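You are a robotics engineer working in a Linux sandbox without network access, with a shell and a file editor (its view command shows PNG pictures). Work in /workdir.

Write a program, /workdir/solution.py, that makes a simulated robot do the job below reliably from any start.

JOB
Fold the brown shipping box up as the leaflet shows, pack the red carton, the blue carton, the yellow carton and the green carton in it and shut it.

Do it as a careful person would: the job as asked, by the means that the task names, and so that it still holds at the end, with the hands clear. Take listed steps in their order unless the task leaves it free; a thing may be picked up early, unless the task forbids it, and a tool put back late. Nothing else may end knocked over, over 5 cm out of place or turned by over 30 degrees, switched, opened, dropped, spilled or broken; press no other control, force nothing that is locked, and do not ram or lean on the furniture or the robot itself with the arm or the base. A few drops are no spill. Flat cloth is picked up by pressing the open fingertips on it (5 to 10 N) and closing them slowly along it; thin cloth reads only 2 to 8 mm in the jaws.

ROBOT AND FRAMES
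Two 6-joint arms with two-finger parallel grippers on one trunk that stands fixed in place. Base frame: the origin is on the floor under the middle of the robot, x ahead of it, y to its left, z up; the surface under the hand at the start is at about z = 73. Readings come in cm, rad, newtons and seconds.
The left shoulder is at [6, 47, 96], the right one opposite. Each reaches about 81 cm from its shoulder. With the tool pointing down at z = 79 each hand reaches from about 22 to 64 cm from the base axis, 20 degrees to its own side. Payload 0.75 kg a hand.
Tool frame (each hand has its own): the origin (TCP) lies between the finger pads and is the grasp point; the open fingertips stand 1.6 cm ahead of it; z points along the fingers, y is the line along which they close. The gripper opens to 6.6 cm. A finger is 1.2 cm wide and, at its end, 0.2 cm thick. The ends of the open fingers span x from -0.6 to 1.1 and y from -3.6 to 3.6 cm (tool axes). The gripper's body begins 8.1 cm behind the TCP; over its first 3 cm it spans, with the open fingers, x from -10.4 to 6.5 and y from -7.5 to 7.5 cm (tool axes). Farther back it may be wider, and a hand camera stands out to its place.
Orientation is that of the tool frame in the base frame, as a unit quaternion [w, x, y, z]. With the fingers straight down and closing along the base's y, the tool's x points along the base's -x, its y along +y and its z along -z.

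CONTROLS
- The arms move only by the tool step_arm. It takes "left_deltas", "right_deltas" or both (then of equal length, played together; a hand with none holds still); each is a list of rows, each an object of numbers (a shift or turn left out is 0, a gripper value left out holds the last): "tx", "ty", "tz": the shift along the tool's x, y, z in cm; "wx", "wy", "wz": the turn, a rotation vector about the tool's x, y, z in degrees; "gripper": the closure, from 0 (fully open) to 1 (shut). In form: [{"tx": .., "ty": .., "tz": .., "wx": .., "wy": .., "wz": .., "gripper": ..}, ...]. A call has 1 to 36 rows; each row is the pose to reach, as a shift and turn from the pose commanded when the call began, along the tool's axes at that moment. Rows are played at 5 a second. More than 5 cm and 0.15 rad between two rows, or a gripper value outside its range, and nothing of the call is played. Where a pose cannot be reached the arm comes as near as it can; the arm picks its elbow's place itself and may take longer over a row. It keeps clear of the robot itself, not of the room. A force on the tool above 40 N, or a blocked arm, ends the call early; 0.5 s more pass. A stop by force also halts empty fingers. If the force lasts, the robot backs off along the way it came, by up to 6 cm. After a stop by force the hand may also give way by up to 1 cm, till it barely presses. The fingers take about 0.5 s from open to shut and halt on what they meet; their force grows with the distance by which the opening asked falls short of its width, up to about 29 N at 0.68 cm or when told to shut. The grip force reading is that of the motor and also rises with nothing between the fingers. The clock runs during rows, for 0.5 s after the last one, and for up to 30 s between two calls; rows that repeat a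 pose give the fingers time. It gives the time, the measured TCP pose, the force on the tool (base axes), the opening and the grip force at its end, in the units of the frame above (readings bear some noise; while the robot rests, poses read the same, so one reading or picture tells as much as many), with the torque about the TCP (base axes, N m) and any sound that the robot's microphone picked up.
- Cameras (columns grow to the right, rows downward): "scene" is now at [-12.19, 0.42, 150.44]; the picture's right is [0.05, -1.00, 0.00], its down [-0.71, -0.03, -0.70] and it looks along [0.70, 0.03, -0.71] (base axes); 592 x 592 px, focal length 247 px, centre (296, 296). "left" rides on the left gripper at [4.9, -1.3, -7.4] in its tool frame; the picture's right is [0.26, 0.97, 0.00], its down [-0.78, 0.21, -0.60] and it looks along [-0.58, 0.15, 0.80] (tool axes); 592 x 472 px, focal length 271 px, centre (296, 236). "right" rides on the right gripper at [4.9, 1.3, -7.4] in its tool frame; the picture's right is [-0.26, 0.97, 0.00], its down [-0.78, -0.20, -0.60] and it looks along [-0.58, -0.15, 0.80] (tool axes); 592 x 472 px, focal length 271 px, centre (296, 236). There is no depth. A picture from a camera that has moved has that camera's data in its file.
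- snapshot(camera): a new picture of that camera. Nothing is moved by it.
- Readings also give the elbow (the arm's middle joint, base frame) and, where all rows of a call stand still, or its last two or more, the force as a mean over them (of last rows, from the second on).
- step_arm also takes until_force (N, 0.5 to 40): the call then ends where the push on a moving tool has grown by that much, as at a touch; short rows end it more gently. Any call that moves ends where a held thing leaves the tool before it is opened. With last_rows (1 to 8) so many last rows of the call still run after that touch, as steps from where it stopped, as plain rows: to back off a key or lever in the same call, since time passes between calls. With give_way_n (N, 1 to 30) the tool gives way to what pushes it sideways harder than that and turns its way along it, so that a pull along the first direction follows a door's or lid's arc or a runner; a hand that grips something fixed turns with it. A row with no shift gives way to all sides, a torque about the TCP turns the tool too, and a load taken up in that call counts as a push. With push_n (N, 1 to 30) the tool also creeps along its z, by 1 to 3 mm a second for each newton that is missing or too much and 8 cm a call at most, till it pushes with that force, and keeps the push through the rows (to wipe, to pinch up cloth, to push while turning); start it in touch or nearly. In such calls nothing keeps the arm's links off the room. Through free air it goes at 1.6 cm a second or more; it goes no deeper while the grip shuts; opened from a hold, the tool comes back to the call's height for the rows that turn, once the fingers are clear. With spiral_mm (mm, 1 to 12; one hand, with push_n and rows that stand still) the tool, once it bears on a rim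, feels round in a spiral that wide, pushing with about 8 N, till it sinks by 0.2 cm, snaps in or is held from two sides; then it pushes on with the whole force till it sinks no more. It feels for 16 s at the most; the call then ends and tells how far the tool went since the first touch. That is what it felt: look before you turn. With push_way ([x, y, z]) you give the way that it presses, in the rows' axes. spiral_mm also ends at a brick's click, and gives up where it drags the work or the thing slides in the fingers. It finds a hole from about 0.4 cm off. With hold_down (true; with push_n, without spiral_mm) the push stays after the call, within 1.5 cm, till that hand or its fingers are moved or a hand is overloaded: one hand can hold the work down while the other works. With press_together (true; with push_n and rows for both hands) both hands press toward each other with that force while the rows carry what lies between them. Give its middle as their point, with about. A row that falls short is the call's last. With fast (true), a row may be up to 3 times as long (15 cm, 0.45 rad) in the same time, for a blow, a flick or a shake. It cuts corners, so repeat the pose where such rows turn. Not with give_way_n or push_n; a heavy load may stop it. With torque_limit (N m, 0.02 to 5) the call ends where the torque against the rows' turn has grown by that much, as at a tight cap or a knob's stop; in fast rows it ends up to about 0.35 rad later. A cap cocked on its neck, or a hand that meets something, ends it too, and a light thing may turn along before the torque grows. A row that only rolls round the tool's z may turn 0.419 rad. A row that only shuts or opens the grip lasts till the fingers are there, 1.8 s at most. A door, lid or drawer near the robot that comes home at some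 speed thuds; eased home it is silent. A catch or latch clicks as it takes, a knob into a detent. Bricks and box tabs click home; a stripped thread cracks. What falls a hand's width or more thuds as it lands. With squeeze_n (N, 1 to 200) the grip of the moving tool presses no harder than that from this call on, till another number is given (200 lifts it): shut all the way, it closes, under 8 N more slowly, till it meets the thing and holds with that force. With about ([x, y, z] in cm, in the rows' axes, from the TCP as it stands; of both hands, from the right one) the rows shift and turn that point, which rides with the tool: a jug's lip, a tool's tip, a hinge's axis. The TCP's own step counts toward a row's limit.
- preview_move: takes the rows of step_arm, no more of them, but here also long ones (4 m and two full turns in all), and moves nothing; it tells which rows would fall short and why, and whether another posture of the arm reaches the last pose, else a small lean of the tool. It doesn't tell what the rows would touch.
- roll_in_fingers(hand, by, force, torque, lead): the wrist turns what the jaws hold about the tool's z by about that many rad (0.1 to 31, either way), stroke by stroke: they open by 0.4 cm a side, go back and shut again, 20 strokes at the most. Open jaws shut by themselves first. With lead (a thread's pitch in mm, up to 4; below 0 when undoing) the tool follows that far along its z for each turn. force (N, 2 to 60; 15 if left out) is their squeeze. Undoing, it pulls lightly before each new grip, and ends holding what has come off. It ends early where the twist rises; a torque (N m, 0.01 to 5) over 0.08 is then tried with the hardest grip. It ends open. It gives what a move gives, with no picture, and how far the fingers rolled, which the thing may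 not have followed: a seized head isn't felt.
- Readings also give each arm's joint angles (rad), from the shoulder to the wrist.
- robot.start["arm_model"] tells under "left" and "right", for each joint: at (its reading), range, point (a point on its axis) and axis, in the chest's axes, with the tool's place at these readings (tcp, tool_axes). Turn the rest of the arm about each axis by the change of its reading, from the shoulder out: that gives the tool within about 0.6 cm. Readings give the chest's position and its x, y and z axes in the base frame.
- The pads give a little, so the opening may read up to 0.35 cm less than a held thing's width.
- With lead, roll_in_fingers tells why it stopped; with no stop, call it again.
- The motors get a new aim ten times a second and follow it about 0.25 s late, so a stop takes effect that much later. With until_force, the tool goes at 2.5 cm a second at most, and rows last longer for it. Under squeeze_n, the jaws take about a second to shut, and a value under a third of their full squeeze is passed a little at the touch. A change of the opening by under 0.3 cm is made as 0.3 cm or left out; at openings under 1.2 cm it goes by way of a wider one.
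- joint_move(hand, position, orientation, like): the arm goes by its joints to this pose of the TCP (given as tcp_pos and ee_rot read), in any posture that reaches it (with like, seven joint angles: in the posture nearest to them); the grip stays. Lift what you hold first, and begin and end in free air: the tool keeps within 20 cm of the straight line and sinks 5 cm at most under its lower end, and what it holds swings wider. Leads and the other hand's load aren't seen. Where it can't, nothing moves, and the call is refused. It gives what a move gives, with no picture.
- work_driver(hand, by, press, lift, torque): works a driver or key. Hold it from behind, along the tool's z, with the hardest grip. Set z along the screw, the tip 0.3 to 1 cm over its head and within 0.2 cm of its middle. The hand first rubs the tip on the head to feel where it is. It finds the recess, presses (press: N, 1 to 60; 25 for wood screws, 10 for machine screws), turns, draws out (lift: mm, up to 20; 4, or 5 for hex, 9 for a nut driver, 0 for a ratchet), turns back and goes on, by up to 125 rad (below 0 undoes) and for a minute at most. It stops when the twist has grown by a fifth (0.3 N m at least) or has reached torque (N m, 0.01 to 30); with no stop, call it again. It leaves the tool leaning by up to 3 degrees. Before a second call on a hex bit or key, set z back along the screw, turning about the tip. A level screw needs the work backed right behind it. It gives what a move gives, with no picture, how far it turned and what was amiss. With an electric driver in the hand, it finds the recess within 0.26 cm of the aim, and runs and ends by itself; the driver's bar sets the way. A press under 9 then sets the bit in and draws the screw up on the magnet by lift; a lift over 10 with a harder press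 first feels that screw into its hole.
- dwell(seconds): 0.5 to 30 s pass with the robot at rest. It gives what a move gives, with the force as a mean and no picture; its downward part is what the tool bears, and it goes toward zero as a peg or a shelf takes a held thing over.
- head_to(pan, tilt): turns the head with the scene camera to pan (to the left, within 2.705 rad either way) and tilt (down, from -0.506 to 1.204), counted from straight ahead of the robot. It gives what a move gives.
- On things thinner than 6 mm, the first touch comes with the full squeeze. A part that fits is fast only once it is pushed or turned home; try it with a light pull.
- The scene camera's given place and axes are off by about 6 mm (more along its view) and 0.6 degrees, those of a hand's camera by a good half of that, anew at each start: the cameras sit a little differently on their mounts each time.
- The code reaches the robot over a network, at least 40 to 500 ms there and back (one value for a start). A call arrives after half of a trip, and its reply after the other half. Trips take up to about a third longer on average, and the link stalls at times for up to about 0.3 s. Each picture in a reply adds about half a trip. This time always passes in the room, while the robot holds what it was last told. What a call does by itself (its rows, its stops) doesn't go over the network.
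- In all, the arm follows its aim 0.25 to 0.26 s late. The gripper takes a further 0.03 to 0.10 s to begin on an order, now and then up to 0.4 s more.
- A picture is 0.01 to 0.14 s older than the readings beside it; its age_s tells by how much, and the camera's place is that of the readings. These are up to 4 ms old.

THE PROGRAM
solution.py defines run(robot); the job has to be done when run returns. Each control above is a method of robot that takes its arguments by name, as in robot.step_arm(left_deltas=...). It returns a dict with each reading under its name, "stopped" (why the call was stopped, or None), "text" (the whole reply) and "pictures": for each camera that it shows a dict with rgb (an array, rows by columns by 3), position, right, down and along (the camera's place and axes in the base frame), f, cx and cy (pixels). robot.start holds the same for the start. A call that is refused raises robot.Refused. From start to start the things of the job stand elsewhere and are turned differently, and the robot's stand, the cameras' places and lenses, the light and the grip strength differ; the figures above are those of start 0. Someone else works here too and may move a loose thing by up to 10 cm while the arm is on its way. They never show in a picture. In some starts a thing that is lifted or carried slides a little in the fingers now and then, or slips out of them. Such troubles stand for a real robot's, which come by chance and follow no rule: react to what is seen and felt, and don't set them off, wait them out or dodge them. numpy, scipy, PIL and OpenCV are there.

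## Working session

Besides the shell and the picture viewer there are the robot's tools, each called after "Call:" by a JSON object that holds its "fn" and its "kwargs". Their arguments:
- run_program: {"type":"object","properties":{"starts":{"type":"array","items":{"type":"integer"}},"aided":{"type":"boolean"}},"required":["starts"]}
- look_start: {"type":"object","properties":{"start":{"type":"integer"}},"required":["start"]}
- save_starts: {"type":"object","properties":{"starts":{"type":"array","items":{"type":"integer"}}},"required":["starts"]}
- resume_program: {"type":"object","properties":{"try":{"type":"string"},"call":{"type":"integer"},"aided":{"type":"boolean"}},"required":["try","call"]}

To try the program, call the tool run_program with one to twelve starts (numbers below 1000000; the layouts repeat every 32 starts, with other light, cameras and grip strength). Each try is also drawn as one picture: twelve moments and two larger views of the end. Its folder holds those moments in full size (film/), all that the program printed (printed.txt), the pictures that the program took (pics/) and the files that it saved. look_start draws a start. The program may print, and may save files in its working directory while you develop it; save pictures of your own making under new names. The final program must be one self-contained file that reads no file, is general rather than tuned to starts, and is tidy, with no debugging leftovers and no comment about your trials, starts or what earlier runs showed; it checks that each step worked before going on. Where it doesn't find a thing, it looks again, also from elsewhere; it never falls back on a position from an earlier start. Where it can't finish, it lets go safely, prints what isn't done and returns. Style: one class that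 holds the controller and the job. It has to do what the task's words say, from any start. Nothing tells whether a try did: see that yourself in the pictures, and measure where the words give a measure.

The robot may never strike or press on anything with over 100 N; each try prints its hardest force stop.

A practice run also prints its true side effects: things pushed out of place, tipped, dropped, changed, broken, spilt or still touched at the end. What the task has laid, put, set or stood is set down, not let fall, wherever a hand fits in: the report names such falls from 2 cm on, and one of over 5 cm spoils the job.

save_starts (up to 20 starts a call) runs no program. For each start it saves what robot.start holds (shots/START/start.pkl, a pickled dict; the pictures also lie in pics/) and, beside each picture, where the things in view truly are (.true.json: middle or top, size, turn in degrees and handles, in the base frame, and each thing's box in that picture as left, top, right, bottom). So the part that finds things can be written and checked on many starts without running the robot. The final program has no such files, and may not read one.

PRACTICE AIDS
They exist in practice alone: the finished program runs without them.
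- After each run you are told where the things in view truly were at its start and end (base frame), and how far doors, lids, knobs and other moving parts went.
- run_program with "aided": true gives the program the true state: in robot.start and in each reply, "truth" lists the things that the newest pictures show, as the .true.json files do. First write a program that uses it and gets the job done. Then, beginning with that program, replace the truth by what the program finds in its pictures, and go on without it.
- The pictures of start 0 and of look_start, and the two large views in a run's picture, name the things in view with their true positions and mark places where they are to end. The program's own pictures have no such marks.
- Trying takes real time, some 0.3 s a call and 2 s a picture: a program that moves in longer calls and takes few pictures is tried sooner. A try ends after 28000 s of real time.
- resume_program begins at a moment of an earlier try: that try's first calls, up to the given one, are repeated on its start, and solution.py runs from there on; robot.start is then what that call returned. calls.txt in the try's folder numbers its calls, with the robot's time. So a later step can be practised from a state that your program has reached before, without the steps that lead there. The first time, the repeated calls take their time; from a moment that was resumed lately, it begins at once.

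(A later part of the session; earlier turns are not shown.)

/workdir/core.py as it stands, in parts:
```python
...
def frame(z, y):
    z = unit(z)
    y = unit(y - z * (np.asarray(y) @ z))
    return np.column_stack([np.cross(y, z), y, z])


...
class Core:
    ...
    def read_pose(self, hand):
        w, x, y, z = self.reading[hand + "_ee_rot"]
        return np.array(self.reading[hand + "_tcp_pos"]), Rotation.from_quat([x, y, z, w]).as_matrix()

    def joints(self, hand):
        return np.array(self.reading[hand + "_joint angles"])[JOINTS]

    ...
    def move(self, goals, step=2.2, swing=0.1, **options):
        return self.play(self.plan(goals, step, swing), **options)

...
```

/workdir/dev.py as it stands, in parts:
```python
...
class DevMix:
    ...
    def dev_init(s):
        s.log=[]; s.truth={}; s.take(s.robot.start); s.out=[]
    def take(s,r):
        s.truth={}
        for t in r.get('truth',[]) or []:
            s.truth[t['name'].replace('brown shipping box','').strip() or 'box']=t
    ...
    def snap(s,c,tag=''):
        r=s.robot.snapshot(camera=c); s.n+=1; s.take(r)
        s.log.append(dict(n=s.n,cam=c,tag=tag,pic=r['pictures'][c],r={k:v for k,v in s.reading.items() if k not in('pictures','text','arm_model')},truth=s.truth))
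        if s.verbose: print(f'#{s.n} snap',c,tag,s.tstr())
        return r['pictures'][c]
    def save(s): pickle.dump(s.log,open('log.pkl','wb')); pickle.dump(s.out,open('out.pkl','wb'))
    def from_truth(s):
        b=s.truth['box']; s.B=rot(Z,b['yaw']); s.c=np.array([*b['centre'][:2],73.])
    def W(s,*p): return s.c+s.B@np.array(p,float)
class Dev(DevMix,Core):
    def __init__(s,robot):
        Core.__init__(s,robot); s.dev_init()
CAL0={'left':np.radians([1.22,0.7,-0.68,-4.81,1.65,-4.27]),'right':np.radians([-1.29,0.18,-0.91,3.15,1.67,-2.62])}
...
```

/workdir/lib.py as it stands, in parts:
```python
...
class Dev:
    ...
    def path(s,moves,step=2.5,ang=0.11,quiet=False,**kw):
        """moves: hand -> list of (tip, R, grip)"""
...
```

View /workdir/pics/a.png

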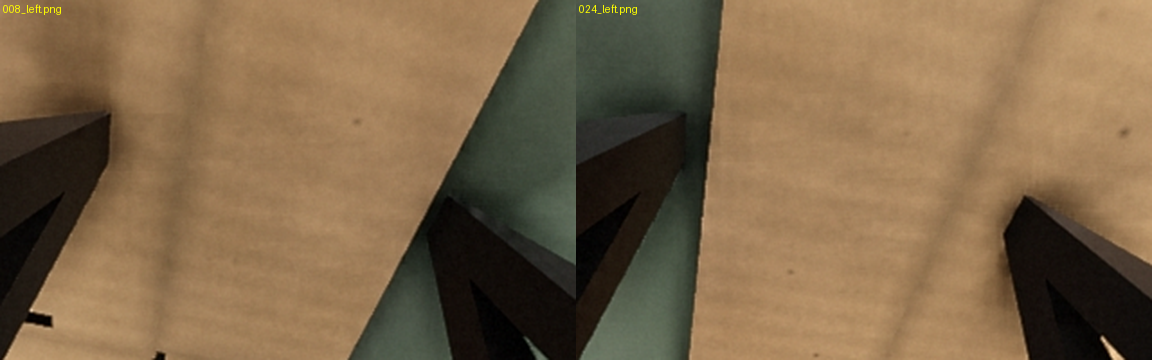

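```bash
cd /workdir; cat > solution.py <<'E'
import sys; sys.path.insert(0,'/workdir')
from dev import *
def run(robot):
    d=Dev(robot); d.offset=CAL0; d.from_truth(); W=d.W
    try:
        h='left'
        def pose(ph,gap,P,up=0,sq=0,out=0):
            a=np.radians(ph); u=d.B@U; y=u*np.cos(a)+Z*np.sin(a); z=u*np.sin(a)-Z*np.cos(a)
            zo=.22+gap*np.sin(a); th=np.arcsin(max(0,zo)/L)
            return (W(*H)+u*(L*np.cos(th)+out)+Z*(zo+up)-y*gap/2,frame(z,y*sg),gap-sq,-P*Z)
        def wait(n,t):
            o=[]
            for i in range(n):
                r=robot.dwell(seconds=t); d.take(r); o.append(f"{r['time']:.1f}:{d.truth['right side']['now']:.1f}/{r['left_finger_force']:.0f}")
            print('   ',*o)
        U=X; H=(9.65,-5,0); L=4.78; sg=-1; P=15; t=-2.2
        d.move({h:[pose(t,6.6,0,3,out=1)]})
        d.move({h:[pose(t,6.6,0,0,out=1),pose(t,6.6,P,out=1)]},step=.7)
        d.move({h:[pose(t,5.9,P,sq=.2,out=-.1),pose(-1,5.7,P,sq=.45,out=-.1)]},step=.2)
        d.move({h:[pose(3,5.5,P,sq=.45,out=-.1),pose(12,5.3,P,sq=.45,out=-.1),pose(36,5.2,P,sq=.45,out=-.1)]})
        wait(5,1.5)
        d.move({h:[pose(36,6.6,5,out=1.1),pose(36,6.6,0,4,out=1.1)]},step=.5)
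        wait(3,2)
        d.from_truth(); B=d.B
        def at(th,r,beta=8,dz=0):
            a=np.radians(th); b=np.radians(beta); u=B@X
            e=u*np.cos(a)+Z*np.sin(a); n=Z*np.cos(a)-u*np.sin(a)
            y=u*np.cos(b)-Z*np.sin(b); z=-u*np.sin(b)-Z*np.cos(b)
            return (W(9.65,-4,.15+dz)+r*e-.15*n-3.3*y,frame(z,-y),6.6)
        Rr=frame(B@[0,-.8,-1],-B@X)
        d.move({'left':[at(0,6,25,dz=5)]})
        d.move({'right':[(W(3,6,5),Rr,4)]})
        d.move({'right':[(W(3,6,.4),Rr,4),(W(3,6,.4),Rr,4,-20*Z)],'left':[at(0,6,25,dz=.3)]},step=1)
        last=4
        for top,t in ((60,0),(60,3),(90,0),(90,3),(110,0),(110,3),(130,3)):
            be=lambda a: np.clip(45-a,8,25)
            d.move({'left':[at(a,3.9,be(a)) for a in np.linspace(last,top,8)]},step=.6)
            if t: wait(1,6)
            last=max(15,top-55)
            d.move({'left':[at(a,3.9,be(a)) for a in np.linspace(top,last,8)]},step=1)
        wait(4,15)
        d.snap('scene')
    finally: d.save()
E
```

```text
(no output)
```

Call:
{"fn": "run_program", "kwargs": {"starts": [0], "aided": true}}

```text
start 0: the program ran to its end; ended at 175 s after 39 calls; force stops 1, the hardest at 40 N; side effects: spares parcel is still touched; picture: runs/021_start0/film.png
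truly, at the start (base frame, cm): brown shipping box middle [43.1, 3.1, 73.1], turned 161.0 degrees; red carton middle [51.0, 33.5, 74.2], turned -124.0 degrees; brown shipping box inside top [43.1, 3.0, 73.3], turned 161.0 degrees; blue carton middle [40.9, 43.4, 74.2], turned 110.0 degrees; yellow carton middle [37.6, -35.3, 73.9], turned 110.0 degrees; green carton middle [61.9, -40.6, 74.1], turned -74.0 degrees; brown shipping box lid middle [36.3, -16.4, 73.1], turned to 0.0 degrees (shut 90.0, open 0.0); brown shipping box back wall middle [39.6, -6.9, 73.1], turned to -0.0 degrees (shut 90.0, open 0.0); brown shipping box left lid wing middle [46.6, -20.3, 73.1], turned to 0.0 degrees (shut 90.0, open 0.0); brown shipping box right front ear middle [35.3, 17.2, 73.1], turned to -0.0 degrees (shut 90.0, open 0.0); brown shipping box lid flap middle [33.1, -25.4, 73.1], turned to 0.0 degrees (shut 90.0, open 0.0); brown shipping box left back ear middle [51.0, -10.8, 73.1], turned to 0.0 degrees (shut 90.0, open 0.0); brown shipping box right lid wing middle [25.8, -13.0, 73.1], turned to 0.0 degrees (shut 90.0, open 0.0); brown shipping box wall top middle [47.5, 15.7, 73.1], turned to -0.0 degrees (shut 90.0, open 0.0); brown shipping box front wall middle [46.6, 13.1, 73.1], turned to -0.0 degrees (shut 90.0, open 0.0); brown shipping box inner wall middle [48.4, 18.2, 73.1], turned to -0.0 degrees (shut 90.0, open 0.0)
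truly, at the end (base frame, cm): brown shipping box middle [44.5, 2.4, 73.1], turned 160.0 degrees; red carton middle [51.0, 33.5, 74.2], turned -124.0 degrees; brown shipping box inside top [44.4, 2.2, 73.3], turned 160.0 degrees; blue carton middle [40.9, 43.4, 74.2], turned 110.0 degrees; yellow carton middle [37.6, -35.3, 73.9], turned 110.0 degrees; green carton middle [61.9, -40.6, 74.1], turned -74.0 degrees; brown shipping box back wall middle [40.9, -7.6, 73.1], turned to 0.1 degrees (shut 90.0, open 0.0); brown shipping box right side middle [33.1, 6.5, 73.2], turned to 1.1 degrees (shut 90.0, open 0.0); brown shipping box right back ear middle [29.6, -3.4, 73.2], turned to 0.3 degrees (shut 90.0, open 0.0); brown shipping box right front ear middle [36.8, 16.6, 73.2], turned to 0.3 degrees (shut 90.0, open 0.0); brown shipping box front wall middle [48.1, 12.3, 73.2], turned to 0.4 degrees (shut 90.0, open 0.0); brown shipping box wall top middle [49.0, 14.9, 73.2], turned to 0.0 degrees (shut 90.0, open 0.0); brown shipping box lid middle [37.4, -17.0, 73.2], turned to -0.1 degrees (shut 90.0, open 0.0); brown shipping box left back ear middle [52.2, -11.6, 73.2], turned to 0.3 degrees (shut 90.0, open 0.0); brown shipping box right lid wing middle [26.9, -13.5, 73.2], turned to 0.1 degrees (shut 90.0, open 0.0); brown shipping box inner wall middle [50.0, 17.4, 73.2], turned to -0.0 degrees (shut 90.0, open 0.0)
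truly, parts that move: brown shipping box lid turns from 90 (shut) to 0 (open) degrees: 0 at the start, -0.1 to 0 on the way, -0.1 at the end; brown shipping box back wall turns from 90 (shut) to 0 (open) degrees: -0 at the start, -0 to 0.1 on the way, 0.1 at the end; brown shipping box left lid wing turns from 90 (shut) to 0 (open) degrees: 0 at the start, 0 to 0 on the way, -0 at the end; brown shipping box right front ear turns from 90 (shut) to 0 (open) degrees: -0 at the start, -0 to 0.4 on the way, 0.3 at the end; brown shipping box lid flap turns from 90 (shut) to 0 (open) degrees: 0 at the start, 0 to 0 on the way, 0 at the end; brown shipping box left back ear turns from 90 (shut) to 0 (open) degrees: 0 at the start, 0 to 0.3 on the way, 0.3 at the end; brown shipping box right lid wing turns from 90 (shut) to 0 (open) degrees: 0 at the start, 0 to 0.2 on the way, 0.1 at the end; brown shipping box wall top turns from 90 (shut) to 0 (open) degrees: -0 at the start, -0 to -0 on the way, 0 at the end
.04] F[-3.  1. 22.] w6.6/0 | [43.1, 3.1, 73.1] 161.0 t0 
#3 L[11.9  -5.04  0.17] e[ 0.42 -0.04  0.  ] F[11. -4. 18.] w5.6/12 | [43.1, 3.1, 73.1] 161.0 t0 sR=2
#4 L[10.99 -4.9   1.59] e[ 0.07  0.1  -0.16] F[12. -4. 18.] w4.6/0 | [43.7, 2.8, 73.2] 161.0 t0 
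    13.7:0.8/0 16.0:0.9/0 18.2:0.9/0 20.6:0.9/0 22.9:0.9/0
  !! 5 stopped in row 2 (left hand): the force on the tool passed its limit at 40 N (the readings []
#5 L[10.88 -4.82  2.29] e[ 0.34  0.18 -3.87] F[ 4. -2.  6.] w6.5/0 | [44.3, 2.3, 73.1] 160.0 t0 sR=1
    26.9:1.3/0 29.7:1.3/0 32.5:1.3/0
#6 L[12.66 -4.1   6.51] e[-0.   -0.1   0.11] F[-4.  4. -3.] w6.6/0 | [44.4, 2.3, 73.1] 160.0 t0 sR=1
#7 R[2.85 5.99 5.17] e[-0.15 -0.01  0.17] F[-1. -1.  1.] w4.1/0 | [44.4, 2.3, 73.1] 160.0 t0 sR=1
#8 R[3.02 6.03 0.29] e[ 0.02  0.03 -0.11] F[ 0.  0. 20.] w4.1/0 L[12.81 -4.2   1.61] e[ 0.16 -0.2  -0.08] F[ 3. -3.  4.] w6.6/0 | [44.4, 2.3, 73.1] 160.0 t0 sR=1
#9 L[ 8.51 -4.01  4.04] e[ 0.05 -0.01  0.12] F[ 5. -2.  1.] w6.6/0 | [44.4, 2.3, 73.1] 160.0 t0 sR=1
#10 L[10.58 -4.18  2.21] e[ 0.12 -0.18 -0.2 ] F[-2.  1.  0.] w6.6/0 | [44.4, 2.3, 73.1] 160.0 t0 sR=1
#11 L[ 8.41 -3.95  4.1 ] e[-0.05  0.06  0.18] F[ 6. -2.  1.] w6.6/0 | [44.4, 2.3, 73.1] 160.0 t0 sR=1
    59.2:1.0/0
#12 L[10.54 -3.99  2.33] e[ 0.08  0.01 -0.08] F[-2.  2.  1.] w6.6/0 | [44.4, 2.3, 73.1] 160.0 t0 sR=1
#13 L[ 6.55 -3.95  4.56] e[0.01 0.05 0.05] F[ 6. -3.  2.] w6.6/0 | [44.4, 2.3, 73.1] 160.0 t0 sR=1
#14 L[ 9.72 -4.11  2.78] e[ 0.04 -0.11 -0.05] F[-6.  2. -2.] w6.6/0 | [44.4, 2.3, 73.1] 160.0 t0 sR=1
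#15 L[ 6.62 -4.01  4.73] e[ 0.09 -0.01  0.22] F[ 6. -3.  1.] w6.6/0 | [44.4, 2.3, 73.1] 160.0 t0 sR=1
    77.5:1.0/0
#16 L[ 9.69 -4.11  2.87] e[ 0.01 -0.11  0.03] F[-5.  3. -2.] w6.6/0 | [44.4, 2.3, 73.1] 160.0 t0 sR=1
#17 L[ 5.17 -3.99  4.4 ] e[-0.02  0.01  0.08] F[ 6. -3.  1.] w6.6/0 | [44.5, 2.3, 73.1] 160.0 t0 sR=1
#18 L[ 8.75 -4.04  3.66] e[ 0.   -0.03 -0.06] F[-6.  3. -2.] w6.6/0 | [44.5, 2.3, 73.1] 160.0 t0 sR=1
#19 L[ 5.11 -4.03  4.35] e[-0.08 -0.03  0.03] F[ 6. -4.  1.] w6.6/0 | [44.5, 2.3, 73.1] 160.0 t0 sR=1
    95.3:1.0/0
#20 L[ 8.67 -4.04  3.68] e[-0.08 -0.04 -0.04] F[-7.  3. -2.] w6.6/0 | [44.5, 2.3, 73.1] 160.0 t0 sR=1
#21 L[ 3.92 -4.06  3.85] e[-0.07 -0.05  0.16] F[ 6. -4.  1.] w6.6/0 | [44.5, 2.4, 73.1] 160.0 t0 sR=1
    108.4:1.1/0
#22 L[ 7.58 -4.12  4.24] e[ 0.04 -0.11 -0.09] F[-6.  3. -2.] w6.6/0 | [44.5, 2.4, 73.1] 160.0 t0 sR=1
    126.6:1.1/0 142.5:1.1/0 158.3:1.1/0 174.1:1.1/0
#23 snap scene  [44.5, 2.4, 73.1] 160.0 t0 sR=1
```

```bash
cd /workdir; sed -n 24,34p runs/015_start0/calls.txt | cut -c1-150; python - <<'E'
s=open('dev.py').read()
s=s.replace("""        Core.__init__(s,robot); s.dev_init()""","""        if 'arm_model' not in robot.start: robot.start['arm_model']=pickle.load(open('/workdir/shots/0/start.pkl','rb'))['arm_model']
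        Core.__init__(s,robot); s.dev_init()""")
open('dev.py','w').write(s)
E
cat > solution.py <<'E'
import sys; sys.path.insert(0,'/workdir')
from dev import *
def run(robot):
    print(list(robot.start))
    d=Dev(robot); d.offset=CAL0; d.from_truth(); W=d.W; B=d.B
    try:
        h='left'
        def wait(n,t):
            o=[]
            for i in range(n):
                r=robot.dwell(seconds=t); d.take(r); o.append(f"{r['time']:.1f}:{d.truth['right side']['now']:.1f}/{r['left_finger_force']:.0f}")
            print('   ',*o)
        wait(3,4)
        d.sent[h]=d.read_pose(h)
        robot.step_arm(left_deltas=[dict(tz=-1,gripper=.2),dict(tz=-3,gripper=0),dict(tz=-6,gripper=0)]); 
        wait(3,2)
        d.reading=robot.step_arm(left_deltas=[dict(tz=-3,gripper=0)])
        d.sent[h]=d.read_pose(h); d.aim[h]=d.joints(h); d.gap[h]=6.6
        d.take(d.reading); d.from_truth(); B=d.B
        def at(th,r,beta=8,dz=0):
            a=np.radians(th); b=np.radians(beta); u=B@X
            e=u*np.cos(a)+Z*np.sin(a); n=Z*np.cos(a)-u*np.sin(a)
            y=u*np.cos(b)-Z*np.sin(b); z=-u*np.sin(b)-Z*np.cos(b)
            return (W(9.65,-4,.15+dz)+r*e-.15*n-3.3*y,frame(z,y),6.6)
        Rr=frame(B@[0,-.8,-1],-B@X)
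        d.move({'left':[at(0,5,5,dz=7)]})
        d.move({'right':[(W(3,6,7),Rr,4)]})
        d.move({'right':[(W(3,6,.4),Rr,4),(W(3,6,.4),Rr,4,-20*Z)],'left':[at(0,5,5,dz=1.2)]},step=1)
        last=15
        for top,t in ((70,0),(70,3),(90,0),(90,3),(110,0),(110,3),(130,0),(130,3)):
            d.move({'left':[at(a,3.9,5) for a in np.linspace(last,top,8)]},step=.6)
            if t: wait(1,10)
            last=max(15,top-55)
            d.move({'left':[at(a,3.9,5) for a in np.linspace(top,last,8)]},step=1)
        wait(4,15)
        d.snap('scene')
    finally: d.save()
E
```

```text
24 46.5 s step_arm
25 46.8 s snapshot
26 48.5 s step_arm
27 51.2 s step_arm
28 52.6 s step_arm
29 54.1 s step_arm
30 55.5 s step_arm
31 55.8 s snapshot
32 57.9 s step_arm
33 58.2 s snapshot
34 61.0 s step_arm
```

Call:
{"fn": "resume_program", "kwargs": {"try": "015_start0", "call": 21, "aided": true}}

```text
start 0: the program ran to its end; ended at 229 s after 36 calls; force stops 0; side effects: spares parcel is still touched; picture: runs/022_start0/film.png
truly, at the start (base frame, cm): brown shipping box middle [43.1, 3.1, 73.1], turned 161.0 degrees; red carton middle [51.0, 33.5, 74.2], turned -124.0 degrees; brown shipping box inside top [43.1, 3.0, 73.3], turned 161.0 degrees; blue carton middle [40.9, 43.4, 74.2], turned 110.0 degrees; yellow carton middle [37.6, -35.3, 73.9], turned 110.0 degrees; green carton middle [61.9, -40.6, 74.1], turned -74.0 degrees; brown shipping box lid middle [36.3, -16.4, 73.1], turned to 0.0 degrees (shut 90.0, open 0.0); brown shipping box back wall middle [39.6, -6.9, 73.1], turned to -0.0 degrees (shut 90.0, open 0.0); brown shipping box left lid wing middle [46.6, -20.3, 73.1], turned to 0.0 degrees (shut 90.0, open 0.0);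 brown shipping box right front ear middle [35.3, 17.2, 73.1], turned to -0.0 degrees (shut 90.0, open 0.0); brown shipping box lid flap middle [33.1, -25.4, 73.1], turned to 0.0 degrees (shut 90.0, open 0.0); brown shipping box left back ear middle [51.0, -10.8, 73.1], turned to 0.0 degrees (shut 90.0, open 0.0); brown shipping box right lid wing middle [25.8, -13.0, 73.1], turned to 0.0 degrees (shut 90.0, open 0.0); brown shipping box wall top middle [47.5, 15.7, 73.1], turned to -0.0 degrees (shut 90.0, open 0.0); brown shipping box front wall middle [46.6, 13.1, 73.1], turned to -0.0 degrees (shut 90.0, open 0.0); brown shipping box inner wall middle [48.4, 18.2, 73.1], turned to -0.0 degrees (shut 90.0, open 0.0)
truly, at the end (base frame, cm): brown shipping box middle [46.6, 8.4, 73.1], turned 179.0 degrees; red carton middle [51.0, 33.5, 74.2], turned -124.0 degrees; brown shipping box inside top [46.6, 8.3, 73.3], turned 179.0 degrees; blue carton middle [40.9, 43.4, 74.2], turned 110.0 degrees; yellow carton middle [37.6, -35.3, 73.9], turned 110.0 degrees; green carton middle [61.9, -40.6, 74.1], turned -74.0 degrees; brown shipping box right back ear middle [34.6, -1.8, 74.2], turned to -0.0 degrees (shut 90.0, open 0.0); brown shipping box right side middle [34.8, 8.7, 74.2], turned to 26.9 degrees (shut 90.0, open 0.0); brown shipping box back wall middle [46.4, -2.1, 73.1], turned to 0.2 degrees (shut 90.0, open 0.0); brown shipping box right front ear middle [35.1, 19.5, 74.3], turned to 0.7 degrees (shut 90.0, open 0.0); brown shipping box right lid wing middle [35.1, -12.2, 73.2], turned to 0.9 degrees (shut 90.0, open 0.0); brown shipping box lid middle [46.2, -12.2, 73.2], turned to -0.2 degrees (shut 90.0, open 0.0); brown shipping box front wall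 middle [46.9, 19.0, 73.2], turned to -0.1 degrees (shut 90.0, open 0.0); brown shipping box wall top middle [47.0, 21.8, 73.2], turned to 0.2 degrees (shut 90.0, open 0.0); brown shipping box inner wall middle [47.0, 24.4, 73.2], turned to 0.1 degrees (shut 90.0, open 0.0); brown shipping box left back ear middle [58.5, -2.3, 73.2], turned to 0.1 degrees (shut 90.0, open 0.0)
truly, parts that move: brown shipping box lid turns from 90 (shut) to 0 (open) degrees: 0 at the start, -1.4 to 0.2 on the way, -0.2 at the end; brown shipping box back wall turns from 90 (shut) to 0 (open) degrees: -0 at the start, -2.2 to 0.3 on the way, 0.2 at the end; brown shipping box left lid wing turns from 90 (shut) to 0 (open) degrees: 0 at the start, 0 to 0.2 on the way, 0.2 at the end; brown shipping box right front ear turns from 90 (shut) to 0 (open) degrees: -0 at the start, -0 to 0.8 on the way, 0.7 at the end; brown shipping box lid flap turns from 90 (shut) to 0 (open) degrees: 0 at the start, 0 to 0.2 on the way, 0.2 at the end; brown shipping box left back ear turns from 90 (shut) to 0 (open) degrees: 0 at the start, 0 to 0.1 on the way, 0.1 at the end; brown shipping box right lid wing turns from 90 (shut) to 0 (open) degrees: 0 at the start, 0 to 1 on the way, 0.9 at the end; brown shipping box wall top turns from 90 (shut) to 0 (open) degrees: -0 at the start, -0 to 0.2 on the way, 0.2 at the end
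t_joint angles', 'right_elbow', "left joints allow a turn about the tool's z of", 'chest position', 'chest axes', 'head pan, tilt', 'truth', 'pictures', 'arm_model']
    46.7:50.6/3 51.5:50.6/3 56.3:50.6/3
    60.6:26.5/0 63.4:26.5/1 66.1:26.5/0
#1 L[11.27 -4.14  7.02] e[-0.09 -0.14 -0.27] F[-5.  5. -2.] w6.6/0 | [41.0, 8.0, 88.3] 174.0 t61 sR=26 bw=-2 lid=-1
#2 R[2.96 6.12 7.48] e[-0.04  0.12  0.48] F[3. 4. 2.] w3.9/0 | [46.5, 8.4, 73.2] 179.0 t0 sR=27 wR=1
#3 R[3.13 6.34 0.31] e[ 0.13  0.34 -0.09] F[ 3.  4. 20.] w3.9/0 L[11.33 -4.1   1.52] e[-0.03 -0.1   0.04] F[-0.  1.  2.] w6.6/0 | [46.5, 8.4, 73.2] 179.0 t0 sR=27 wR=1
#4 L[ 7.74 -3.99  4.02] e[-0.1   0.01 -0.04] F[ 4. -4.  1.] w6.6/0 | [46.6, 8.4, 73.2] 179.0 t0 sR=27 wR=1
#5 L[ 9.9  -4.15  1.25] e[-0.27 -0.15 -0.06] F[-1.  0.  2.] w6.6/0 | [46.6, 8.4, 73.2] 179.0 t0 sR=27 wR=1
#6 L[ 7.69 -4.12  3.81] e[-0.15 -0.12 -0.25] F[ 4. -4.  0.] w6.6/0 | [46.6, 8.4, 73.2] 179.0 t0 sR=27 wR=1
    96.3:27.1/0
#7 L[ 9.99 -4.14  1.25] e[-0.18 -0.13 -0.05] F[-2.  2.  1.] w6.6/0 | [46.6, 8.4, 73.2] 179.0 t0 sR=27 wR=1
#8 L[ 6.33 -4.05  4.21] e[-0.19 -0.05 -0.13] F[ 5. -4.  1.] w6.6/0 | [46.6, 8.4, 73.2] 179.0 t0 sR=27 wR=1
#9 L[ 9.64 -4.27  2.33] e[-0.01 -0.27 -0.23] F[ 2. -1.  1.] w6.6/0 | [46.6, 8.4, 73.2] 179.0 t0 sR=27 wR=1
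#10 L[ 6.48 -3.93  4.21] e[-0.03  0.08 -0.13] F[ 4. -3.  1.] w6.6/0 | [46.6, 8.4, 73.2] 179.0 t0 sR=27 wR=1
    118.4:27.0/0
#11 L[ 9.45 -4.13  2.47] e[-0.19 -0.13 -0.09] F[-1. -1.  3.] w6.6/0 | [46.6, 8.4, 73.2] 179.0 t0 sR=27 wR=1
#12 L[ 4.99 -4.    4.03] e[-0.18  0.   -0.12] F[ 5. -4.  2.] w6.6/0 | [46.6, 8.4, 73.2] 179.0 t0 sR=27 wR=1
#13 L[ 8.51 -4.11  3.36] e[-0.21 -0.1  -0.18] F[-5.  5. -3.] w6.6/0 | [46.6, 8.4, 73.1] 179.0 t0 sR=27 wR=1
#14 L[ 5.05 -4.04  4.11] e[-0.12 -0.03 -0.04] F[ 4. -4.  2.] w6.6/0 | [46.6, 8.4, 73.1] 179.0 t0 sR=27 wR=1
    140.4:27.0/0
#15 L[ 8.6  -4.28  3.33] e[-0.12 -0.28 -0.22] F[-2.  3. -4.] w6.6/0 | [46.6, 8.4, 73.1] 179.0 t0 sR=27
#16 L[ 3.89 -4.09  3.45] e[-0.08 -0.08 -0.07] F[ 5. -4.  0.] w6.6/0 | [46.6, 8.4, 73.1] 179.0 t0 sR=27
#17 L[ 7.33 -4.2   3.97] e[-0.19 -0.19 -0.19] F[-5.  4. -3.] w6.6/0 | [46.6, 8.4, 73.1] 179.0 t0 sR=27
#18 L[ 3.84 -4.04  3.43] e[-0.13 -0.03 -0.09] F[ 5. -5.  1.] w6.6/0 | [46.6, 8.4, 73.1] 179.0 t0 sR=27
    162.4:27.0/0
#19 L[ 7.39 -4.24  3.81] e[-0.13 -0.24 -0.35] F[-5.  4. -3.] w6.6/0 | [46.6, 8.4, 73.1] 179.0 t0 sR=27
    180.7:27.0/0 196.5:27.0/0 212.3:27.0/0 228.0:26.9/0
#20 snap scene  [46.6, 8.4, 73.1] 179.0 t0 sR=27
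```

```bash
cd /workdir && ls && cat core.py && cat dev.py
```

```text
__pycache__
core.py
dev.py
geo.py
lib.py
mont.py
pics
pnp.pkl
runs
shots
solution.py
start0
summ.py
t1.py
t2.py
t3.py
t4.py
t5.py
t6.py
t7.py
vis0.py
import numpy as np
from scipy.spatial.transform import Rotation

HANDS = ("left", "right")
X, Y, Z = np.eye(3)
DOWN = np.diag([-1.0, 1.0, -1.0])
JOINTS = [0, 1, 3, 4, 5, 6]
TIP = 1.6
JAW = 6.6
LEAD_UP = np.array([3, 10, 9, 4, 2, 4]) / 1000
LEAD_DOWN = np.array([-3, -28, -7, -4, -5, -4]) / 1000
STIFFNESS = np.array([200, 270, 270, 60, 75, 40])


def unit(v):
    v = np.asarray(v, float)
    return v / np.linalg.norm(v)


def turn(vector):
    angle = np.sqrt(vector @ vector)
    if angle < 1e-12:
        return np.eye(3)
    x, y, z = vector / angle
    k = np.array([[0, -z, y], [z, 0, -x], [-y, x, 0]])
    return np.eye(3) + np.sin(angle) * k + (1 - np.cos(angle)) * (k @ k)


def rot(axis, degrees):
    return turn(unit(axis) * np.radians(degrees))


def rotvec(matrix):
    return Rotation.from_matrix(matrix).as_rotvec()


def frame(z, y):
    z = unit(z)
    y = unit(y - z * (np.asarray(y) @ z))
    return np.column_stack([np.cross(y, z), y, z])


class Failure(Exception):
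    pass


class Core:
    def __init__(self, robot):
        self.robot = robot
        self.reading = robot.start
        self.model = {h: self.arm_model(h) for h in HANDS}
        self.offset = {h: np.zeros(6) for h in HANDS}
        self.sent = {h: self.read_pose(h) for h in HANDS}
        self.aim = {h: self.joints(h) for h in HANDS}
        self.slip = {h: np.zeros(6) for h in HANDS}
        self.trim = {h: np.zeros(6) for h in HANDS}
        self.gap = {h: self.width(h) for h in HANDS}
        self.motor = dict(self.aim)
        self.push = {h: np.zeros(3) for h in HANDS}

    def arm_model(self, hand):
        m = self.robot.start["arm_model"][hand]
        chest = np.array(self.robot.start["chest position"])
        u, _, v = np.linalg.svd(np.array(m["tool_axes"]).T)
        return dict(
            at=np.array(m["at"])[JOINTS], range=np.array(m["range"])[JOINTS],
            point=np.array(m["point"])[JOINTS] + chest,
            axis=np.array([unit(m["axis"][j]) for j in JOINTS]),
            tip=np.array(m["tcp"]) + chest + TIP * (u @ v)[:, 2], tool=u @ v)

    def forward(self, hand, q, jacobian=False):
        m = self.model[hand]
        r, t, axes, points = np.eye(3), np.zeros(3), [], []
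        for axis, point, angle in zip(m["axis"], m["point"], q - m["at"]):
            axes.append(r @ axis)
            points.append(r @ point + t)
            r = r @ turn(axis * angle)
            t = points[-1] - r @ point
        tip = r @ m["tip"] + t
        if not jacobian:
            return tip, r @ m["tool"]
        axes = np.array(axes)
        return tip, r @ m["tool"], np.vstack([np.cross(axes, tip - np.array(points)).T, axes.T])

    def inverse(self, hand, tip, tool, q):
        low, high = (self.model[hand]["range"] + self.offset[hand][:, None] + [0.04, -0.04]).T
        low[2] = 0.25
        weight = np.array([1, 1, 1, 10, 10, 10])
        for _ in range(40):
            p, r, jac = self.forward(hand, q, True)
            error = np.r_[tip - p, rotvec(tool @ r.T)] * weight
            if np.linalg.norm(error) < 0.005:
                break
            jac = jac * weight[:, None]
            step = np.linalg.solve(jac.T @ jac + 0.1 * np.eye(6), jac.T @ error)
            q = np.clip(q + step * min(1, 0.4 / abs(step).max()), low, high)
        return q, np.linalg.norm(error)

    def read_pose(self, hand):
        w, x, y, z = self.reading[hand + "_ee_rot"]
        return np.array(self.reading[hand + "_tcp_pos"]), Rotation.from_quat([x, y, z, w]).as_matrix()

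    def joints(self, hand):
        return np.array(self.reading[hand + "_joint angles"])[JOINTS]

    def width(self, hand):
        return self.reading[hand + "_gripper_width"]

    def force(self, hand):
        return np.array(self.reading[hand + "_contact_force"])

    def pose(self, hand):
        return self.forward(hand, self.joints(hand) + self.offset[hand])

    def aimed(self, hand):
        return self.forward(hand, self.aim[hand] + self.offset[hand])

    def plan(self, goals, step, swing):
        """goals: hand -> [(tip, tool, gap, push)]; gives hand -> [(joint angles, gap, push)], one for each row."""
        last = {h: (*self.aimed(h), self.gap[h], self.push[h]) for h in goals}
        q = {h: self.aim[h] + self.offset[h] for h in goals}
        rows = {h: [] for h in goals}
        for k in range(max(map(len, goals.values()))):
            goal = {}
            for h, way in goals.items():
                tip, tool, gap, push = (*way[min(k, len(way) - 1)], None, None)[:4]
                goal[h] = (np.asarray(tip, float), tool, last[h][2] if gap is None else gap,
                           np.zeros(3) if push is None else np.asarray(push, float))
            count = max(max(np.linalg.norm(goal[h][0] - last[h][0]) / step,
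                            np.linalg.norm(rotvec(last[h][1].T @ goal[h][1])) / swing,
                            np.linalg.norm(goal[h][3] - last[h][3]) / 5) for h in goals)
            count = max(1, int(np.ceil(count - 1e-3)))
            for h in goals:
                (p0, r0, g0, f0), (p1, r1, g1, f1) = last[h], goal[h]
                for u in np.arange(1, count + 1) / count:
                    q[h], error = self.inverse(h, p0 + u * (p1 - p0), r0 @ turn(u * rotvec(r0.T @ r1)), q[h])
                    if error > 0.4:
                        raise Failure(f"the {h} hand cannot reach {np.round(p0 + u * (p1 - p0), 1)} {q[h]}")
                    rows[h].append((q[h] - self.offset[h], g0 + u * (g1 - g0), f0 + u * (f1 - f0)))
            last = goal
        return rows

    def play(self, rows, lead=1.0, **options):
        total = len(next(iter(rows.values())))
        poses = {}
        for h, way in rows.items():
            poses[h] = []
            for q, gap, push in way:
                self.slip[h] = np.clip(self.slip[h] + (q - self.aim[h]) / 0.002, -1, 1)
                self.aim[h], self.push[h] = q, push
                ahead = (LEAD_UP + LEAD_DOWN) / 2 + lead * self.slip[h] * (LEAD_UP - LEAD_DOWN) / 2
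                bend = push @ self.forward(h, q + self.offset[h], True)[2][:3] / 100 / STIFFNESS
                self.motor[h] = q + ahead + bend + self.trim[h]
                tip, tool = self.forward(h, self.motor[h])
                poses[h].append((tip - TIP * tool[:, 2], tool, gap))
        for first in range(0, total, 36):
            deltas = {}
            for h in rows:
                p0, r0 = self.sent[h]
                deltas[h + "_deltas"] = []
                for p, r, gap in poses[h][first:first + 36]:
                    values = np.r_[r0.T @ (p - p0), np.degrees(rotvec(r0.T @ r)), np.clip(1 - gap / JAW, 0, 1)]
                    deltas[h + "_deltas"].append(dict(zip(("tx", "ty", "tz", "wx", "wy", "wz", "gripper"), map(float, values))))
                self.sent[h], self.gap[h] = (p, r), gap
            self.reading = self.robot.step_arm(**deltas, **options)
            self.after_call(rows)
            if self.reading["stopped"] or "out of reach" in self.reading["text"]:
                for h in rows:
                    self.sent[h], self.aim[h], self.push[h] = self.read_pose(h), self.joints(h), np.zeros(3)
                return False
        return True

    def after_call(self, rows):
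        pass

    def move(self, goals, step=2.2, swing=0.1, **options):
        return self.play(self.plan(goals, step, swing), **options)

    def go(self, hand, tip, tool=None, gap=None, push=None, **options):
        return self.move({hand: [(tip, self.aimed(hand)[1] if tool is None else tool, gap, push)]}, **options)
import pickle, numpy as np
from core import *
np.set_printoptions(precision=2,suppress=True,linewidth=170)
SHORT={'right side':'sR','left side':'sL','right front ear':'feR','left front ear':'feL','right back ear':'beR','left back ear':'beL','front wall':'fw','wall top':'wt','inner wall':'iw','back wall':'bw','lid':'lid','lid flap':'flap','right lid wing':'wR','left lid wing':'wL'}
class DevMix:
    n=0; verbose=True
    def dev_init(s):
        s.log=[]; s.truth={}; s.take(s.robot.start); s.out=[]
    def take(s,r):
        s.truth={}
        for t in r.get('truth',[]) or []:
            s.truth[t['name'].replace('brown shipping box','').strip() or 'box']=t
    def tstr(s):
        b=s.truth.get('box')
        return (f"{b['centre']} {b['yaw']} t{b['tilt']} " if b else '')+' '.join(f"{v}={s.truth[k]['now']:.0f}" for k,v in SHORT.items() if k in s.truth and abs(s.truth[k]['now'])>=1)
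    def after_call(s,rows):
        s.n+=1; r=s.reading; s.take(r)
        odd=[l for l in r['text'].split('\n') if not l.startswith(('time','left_','right_','chest','head','left joints','right joints','truth','stops so far','stopped in'))]
        if odd or r['stopped']: print('  !!',s.n,(r['stopped'] or '')[:90],odd)
        s.out.append(dict(n=s.n,stopped=r['stopped'],truth=s.truth,**{h:dict(cmd=s.motor[h].copy(),q=s.joints(h),F=s.force(h),T=np.array(r[h+'_ft_torque']),w=s.width(h),ff=r[h+'_finger_force']) for h in HANDS}))
        if s.verbose:
            o=f"#{s.n}"
            for h in rows:
                p,R=s.pose(h); c,C=s.aimed(h)
                o+=f" {h[0].upper()}{s.B.T@(p-s.c)} e{s.B.T@(p-c)} F{(s.B.T@s.force(h)).round(0)} w{s.width(h):.1f}/{r[h+'_finger_force']:.0f}"
            print(o,'|',s.tstr())
    def snap(s,c,tag=''):
        r=s.robot.snapshot(camera=c); s.n+=1; s.take(r)
        s.log.append(dict(n=s.n,cam=c,tag=tag,pic=r['pictures'][c],r={k:v for k,v in s.reading.items() if k not in('pictures','text','arm_model')},truth=s.truth))
        if s.verbose: print(f'#{s.n} snap',c,tag,s.tstr())
        return r['pictures'][c]
    def save(s): pickle.dump(s.log,open('log.pkl','wb')); pickle.dump(s.out,open('out.pkl','wb'))
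    def from_truth(s):
        b=s.truth['box']; s.B=rot(Z,b['yaw']); s.c=np.array([*b['centre'][:2],73.])
    def W(s,*p): return s.c+s.B@np.array(p,float)
class Dev(DevMix,Core):
    def __init__(s,robot):
        if 'arm_model' not in robot.start: robot.start['arm_model']=pickle.load(open('/workdir/shots/0/start.pkl','rb'))['arm_model']
        Core.__init__(s,robot); s.dev_init()
CAL0={'left':np.radians([1.22,0.7,-0.68,-4.81,1.65,-4.27]),'right':np.radians([-1.29,0.18,-0.91,3.15,1.67,-2.62])}
MOUNT={'left':(np.array([4.86,-1.28,-7.41]),np.array([[.26,.97,0],[-.78,.21,-.6],[-.58,.15,.8]]).T),'right':(np.array([4.86,1.29,-7.33]),np.array([[-.26,.97,0],[-.78,-.2,-.6],[-.58,-.15,.8]]).T)}
def look_pose(h,cam,target,down=-Z):
    t,M=MOUNT[h]; u,_,v=np.linalg.svd(M); M=u@v
    C=frame(np.asarray(target,float)-cam,down); R=C@M.T
    return np.asarray(cam)-R@t+TIP*R[:,2],R
```

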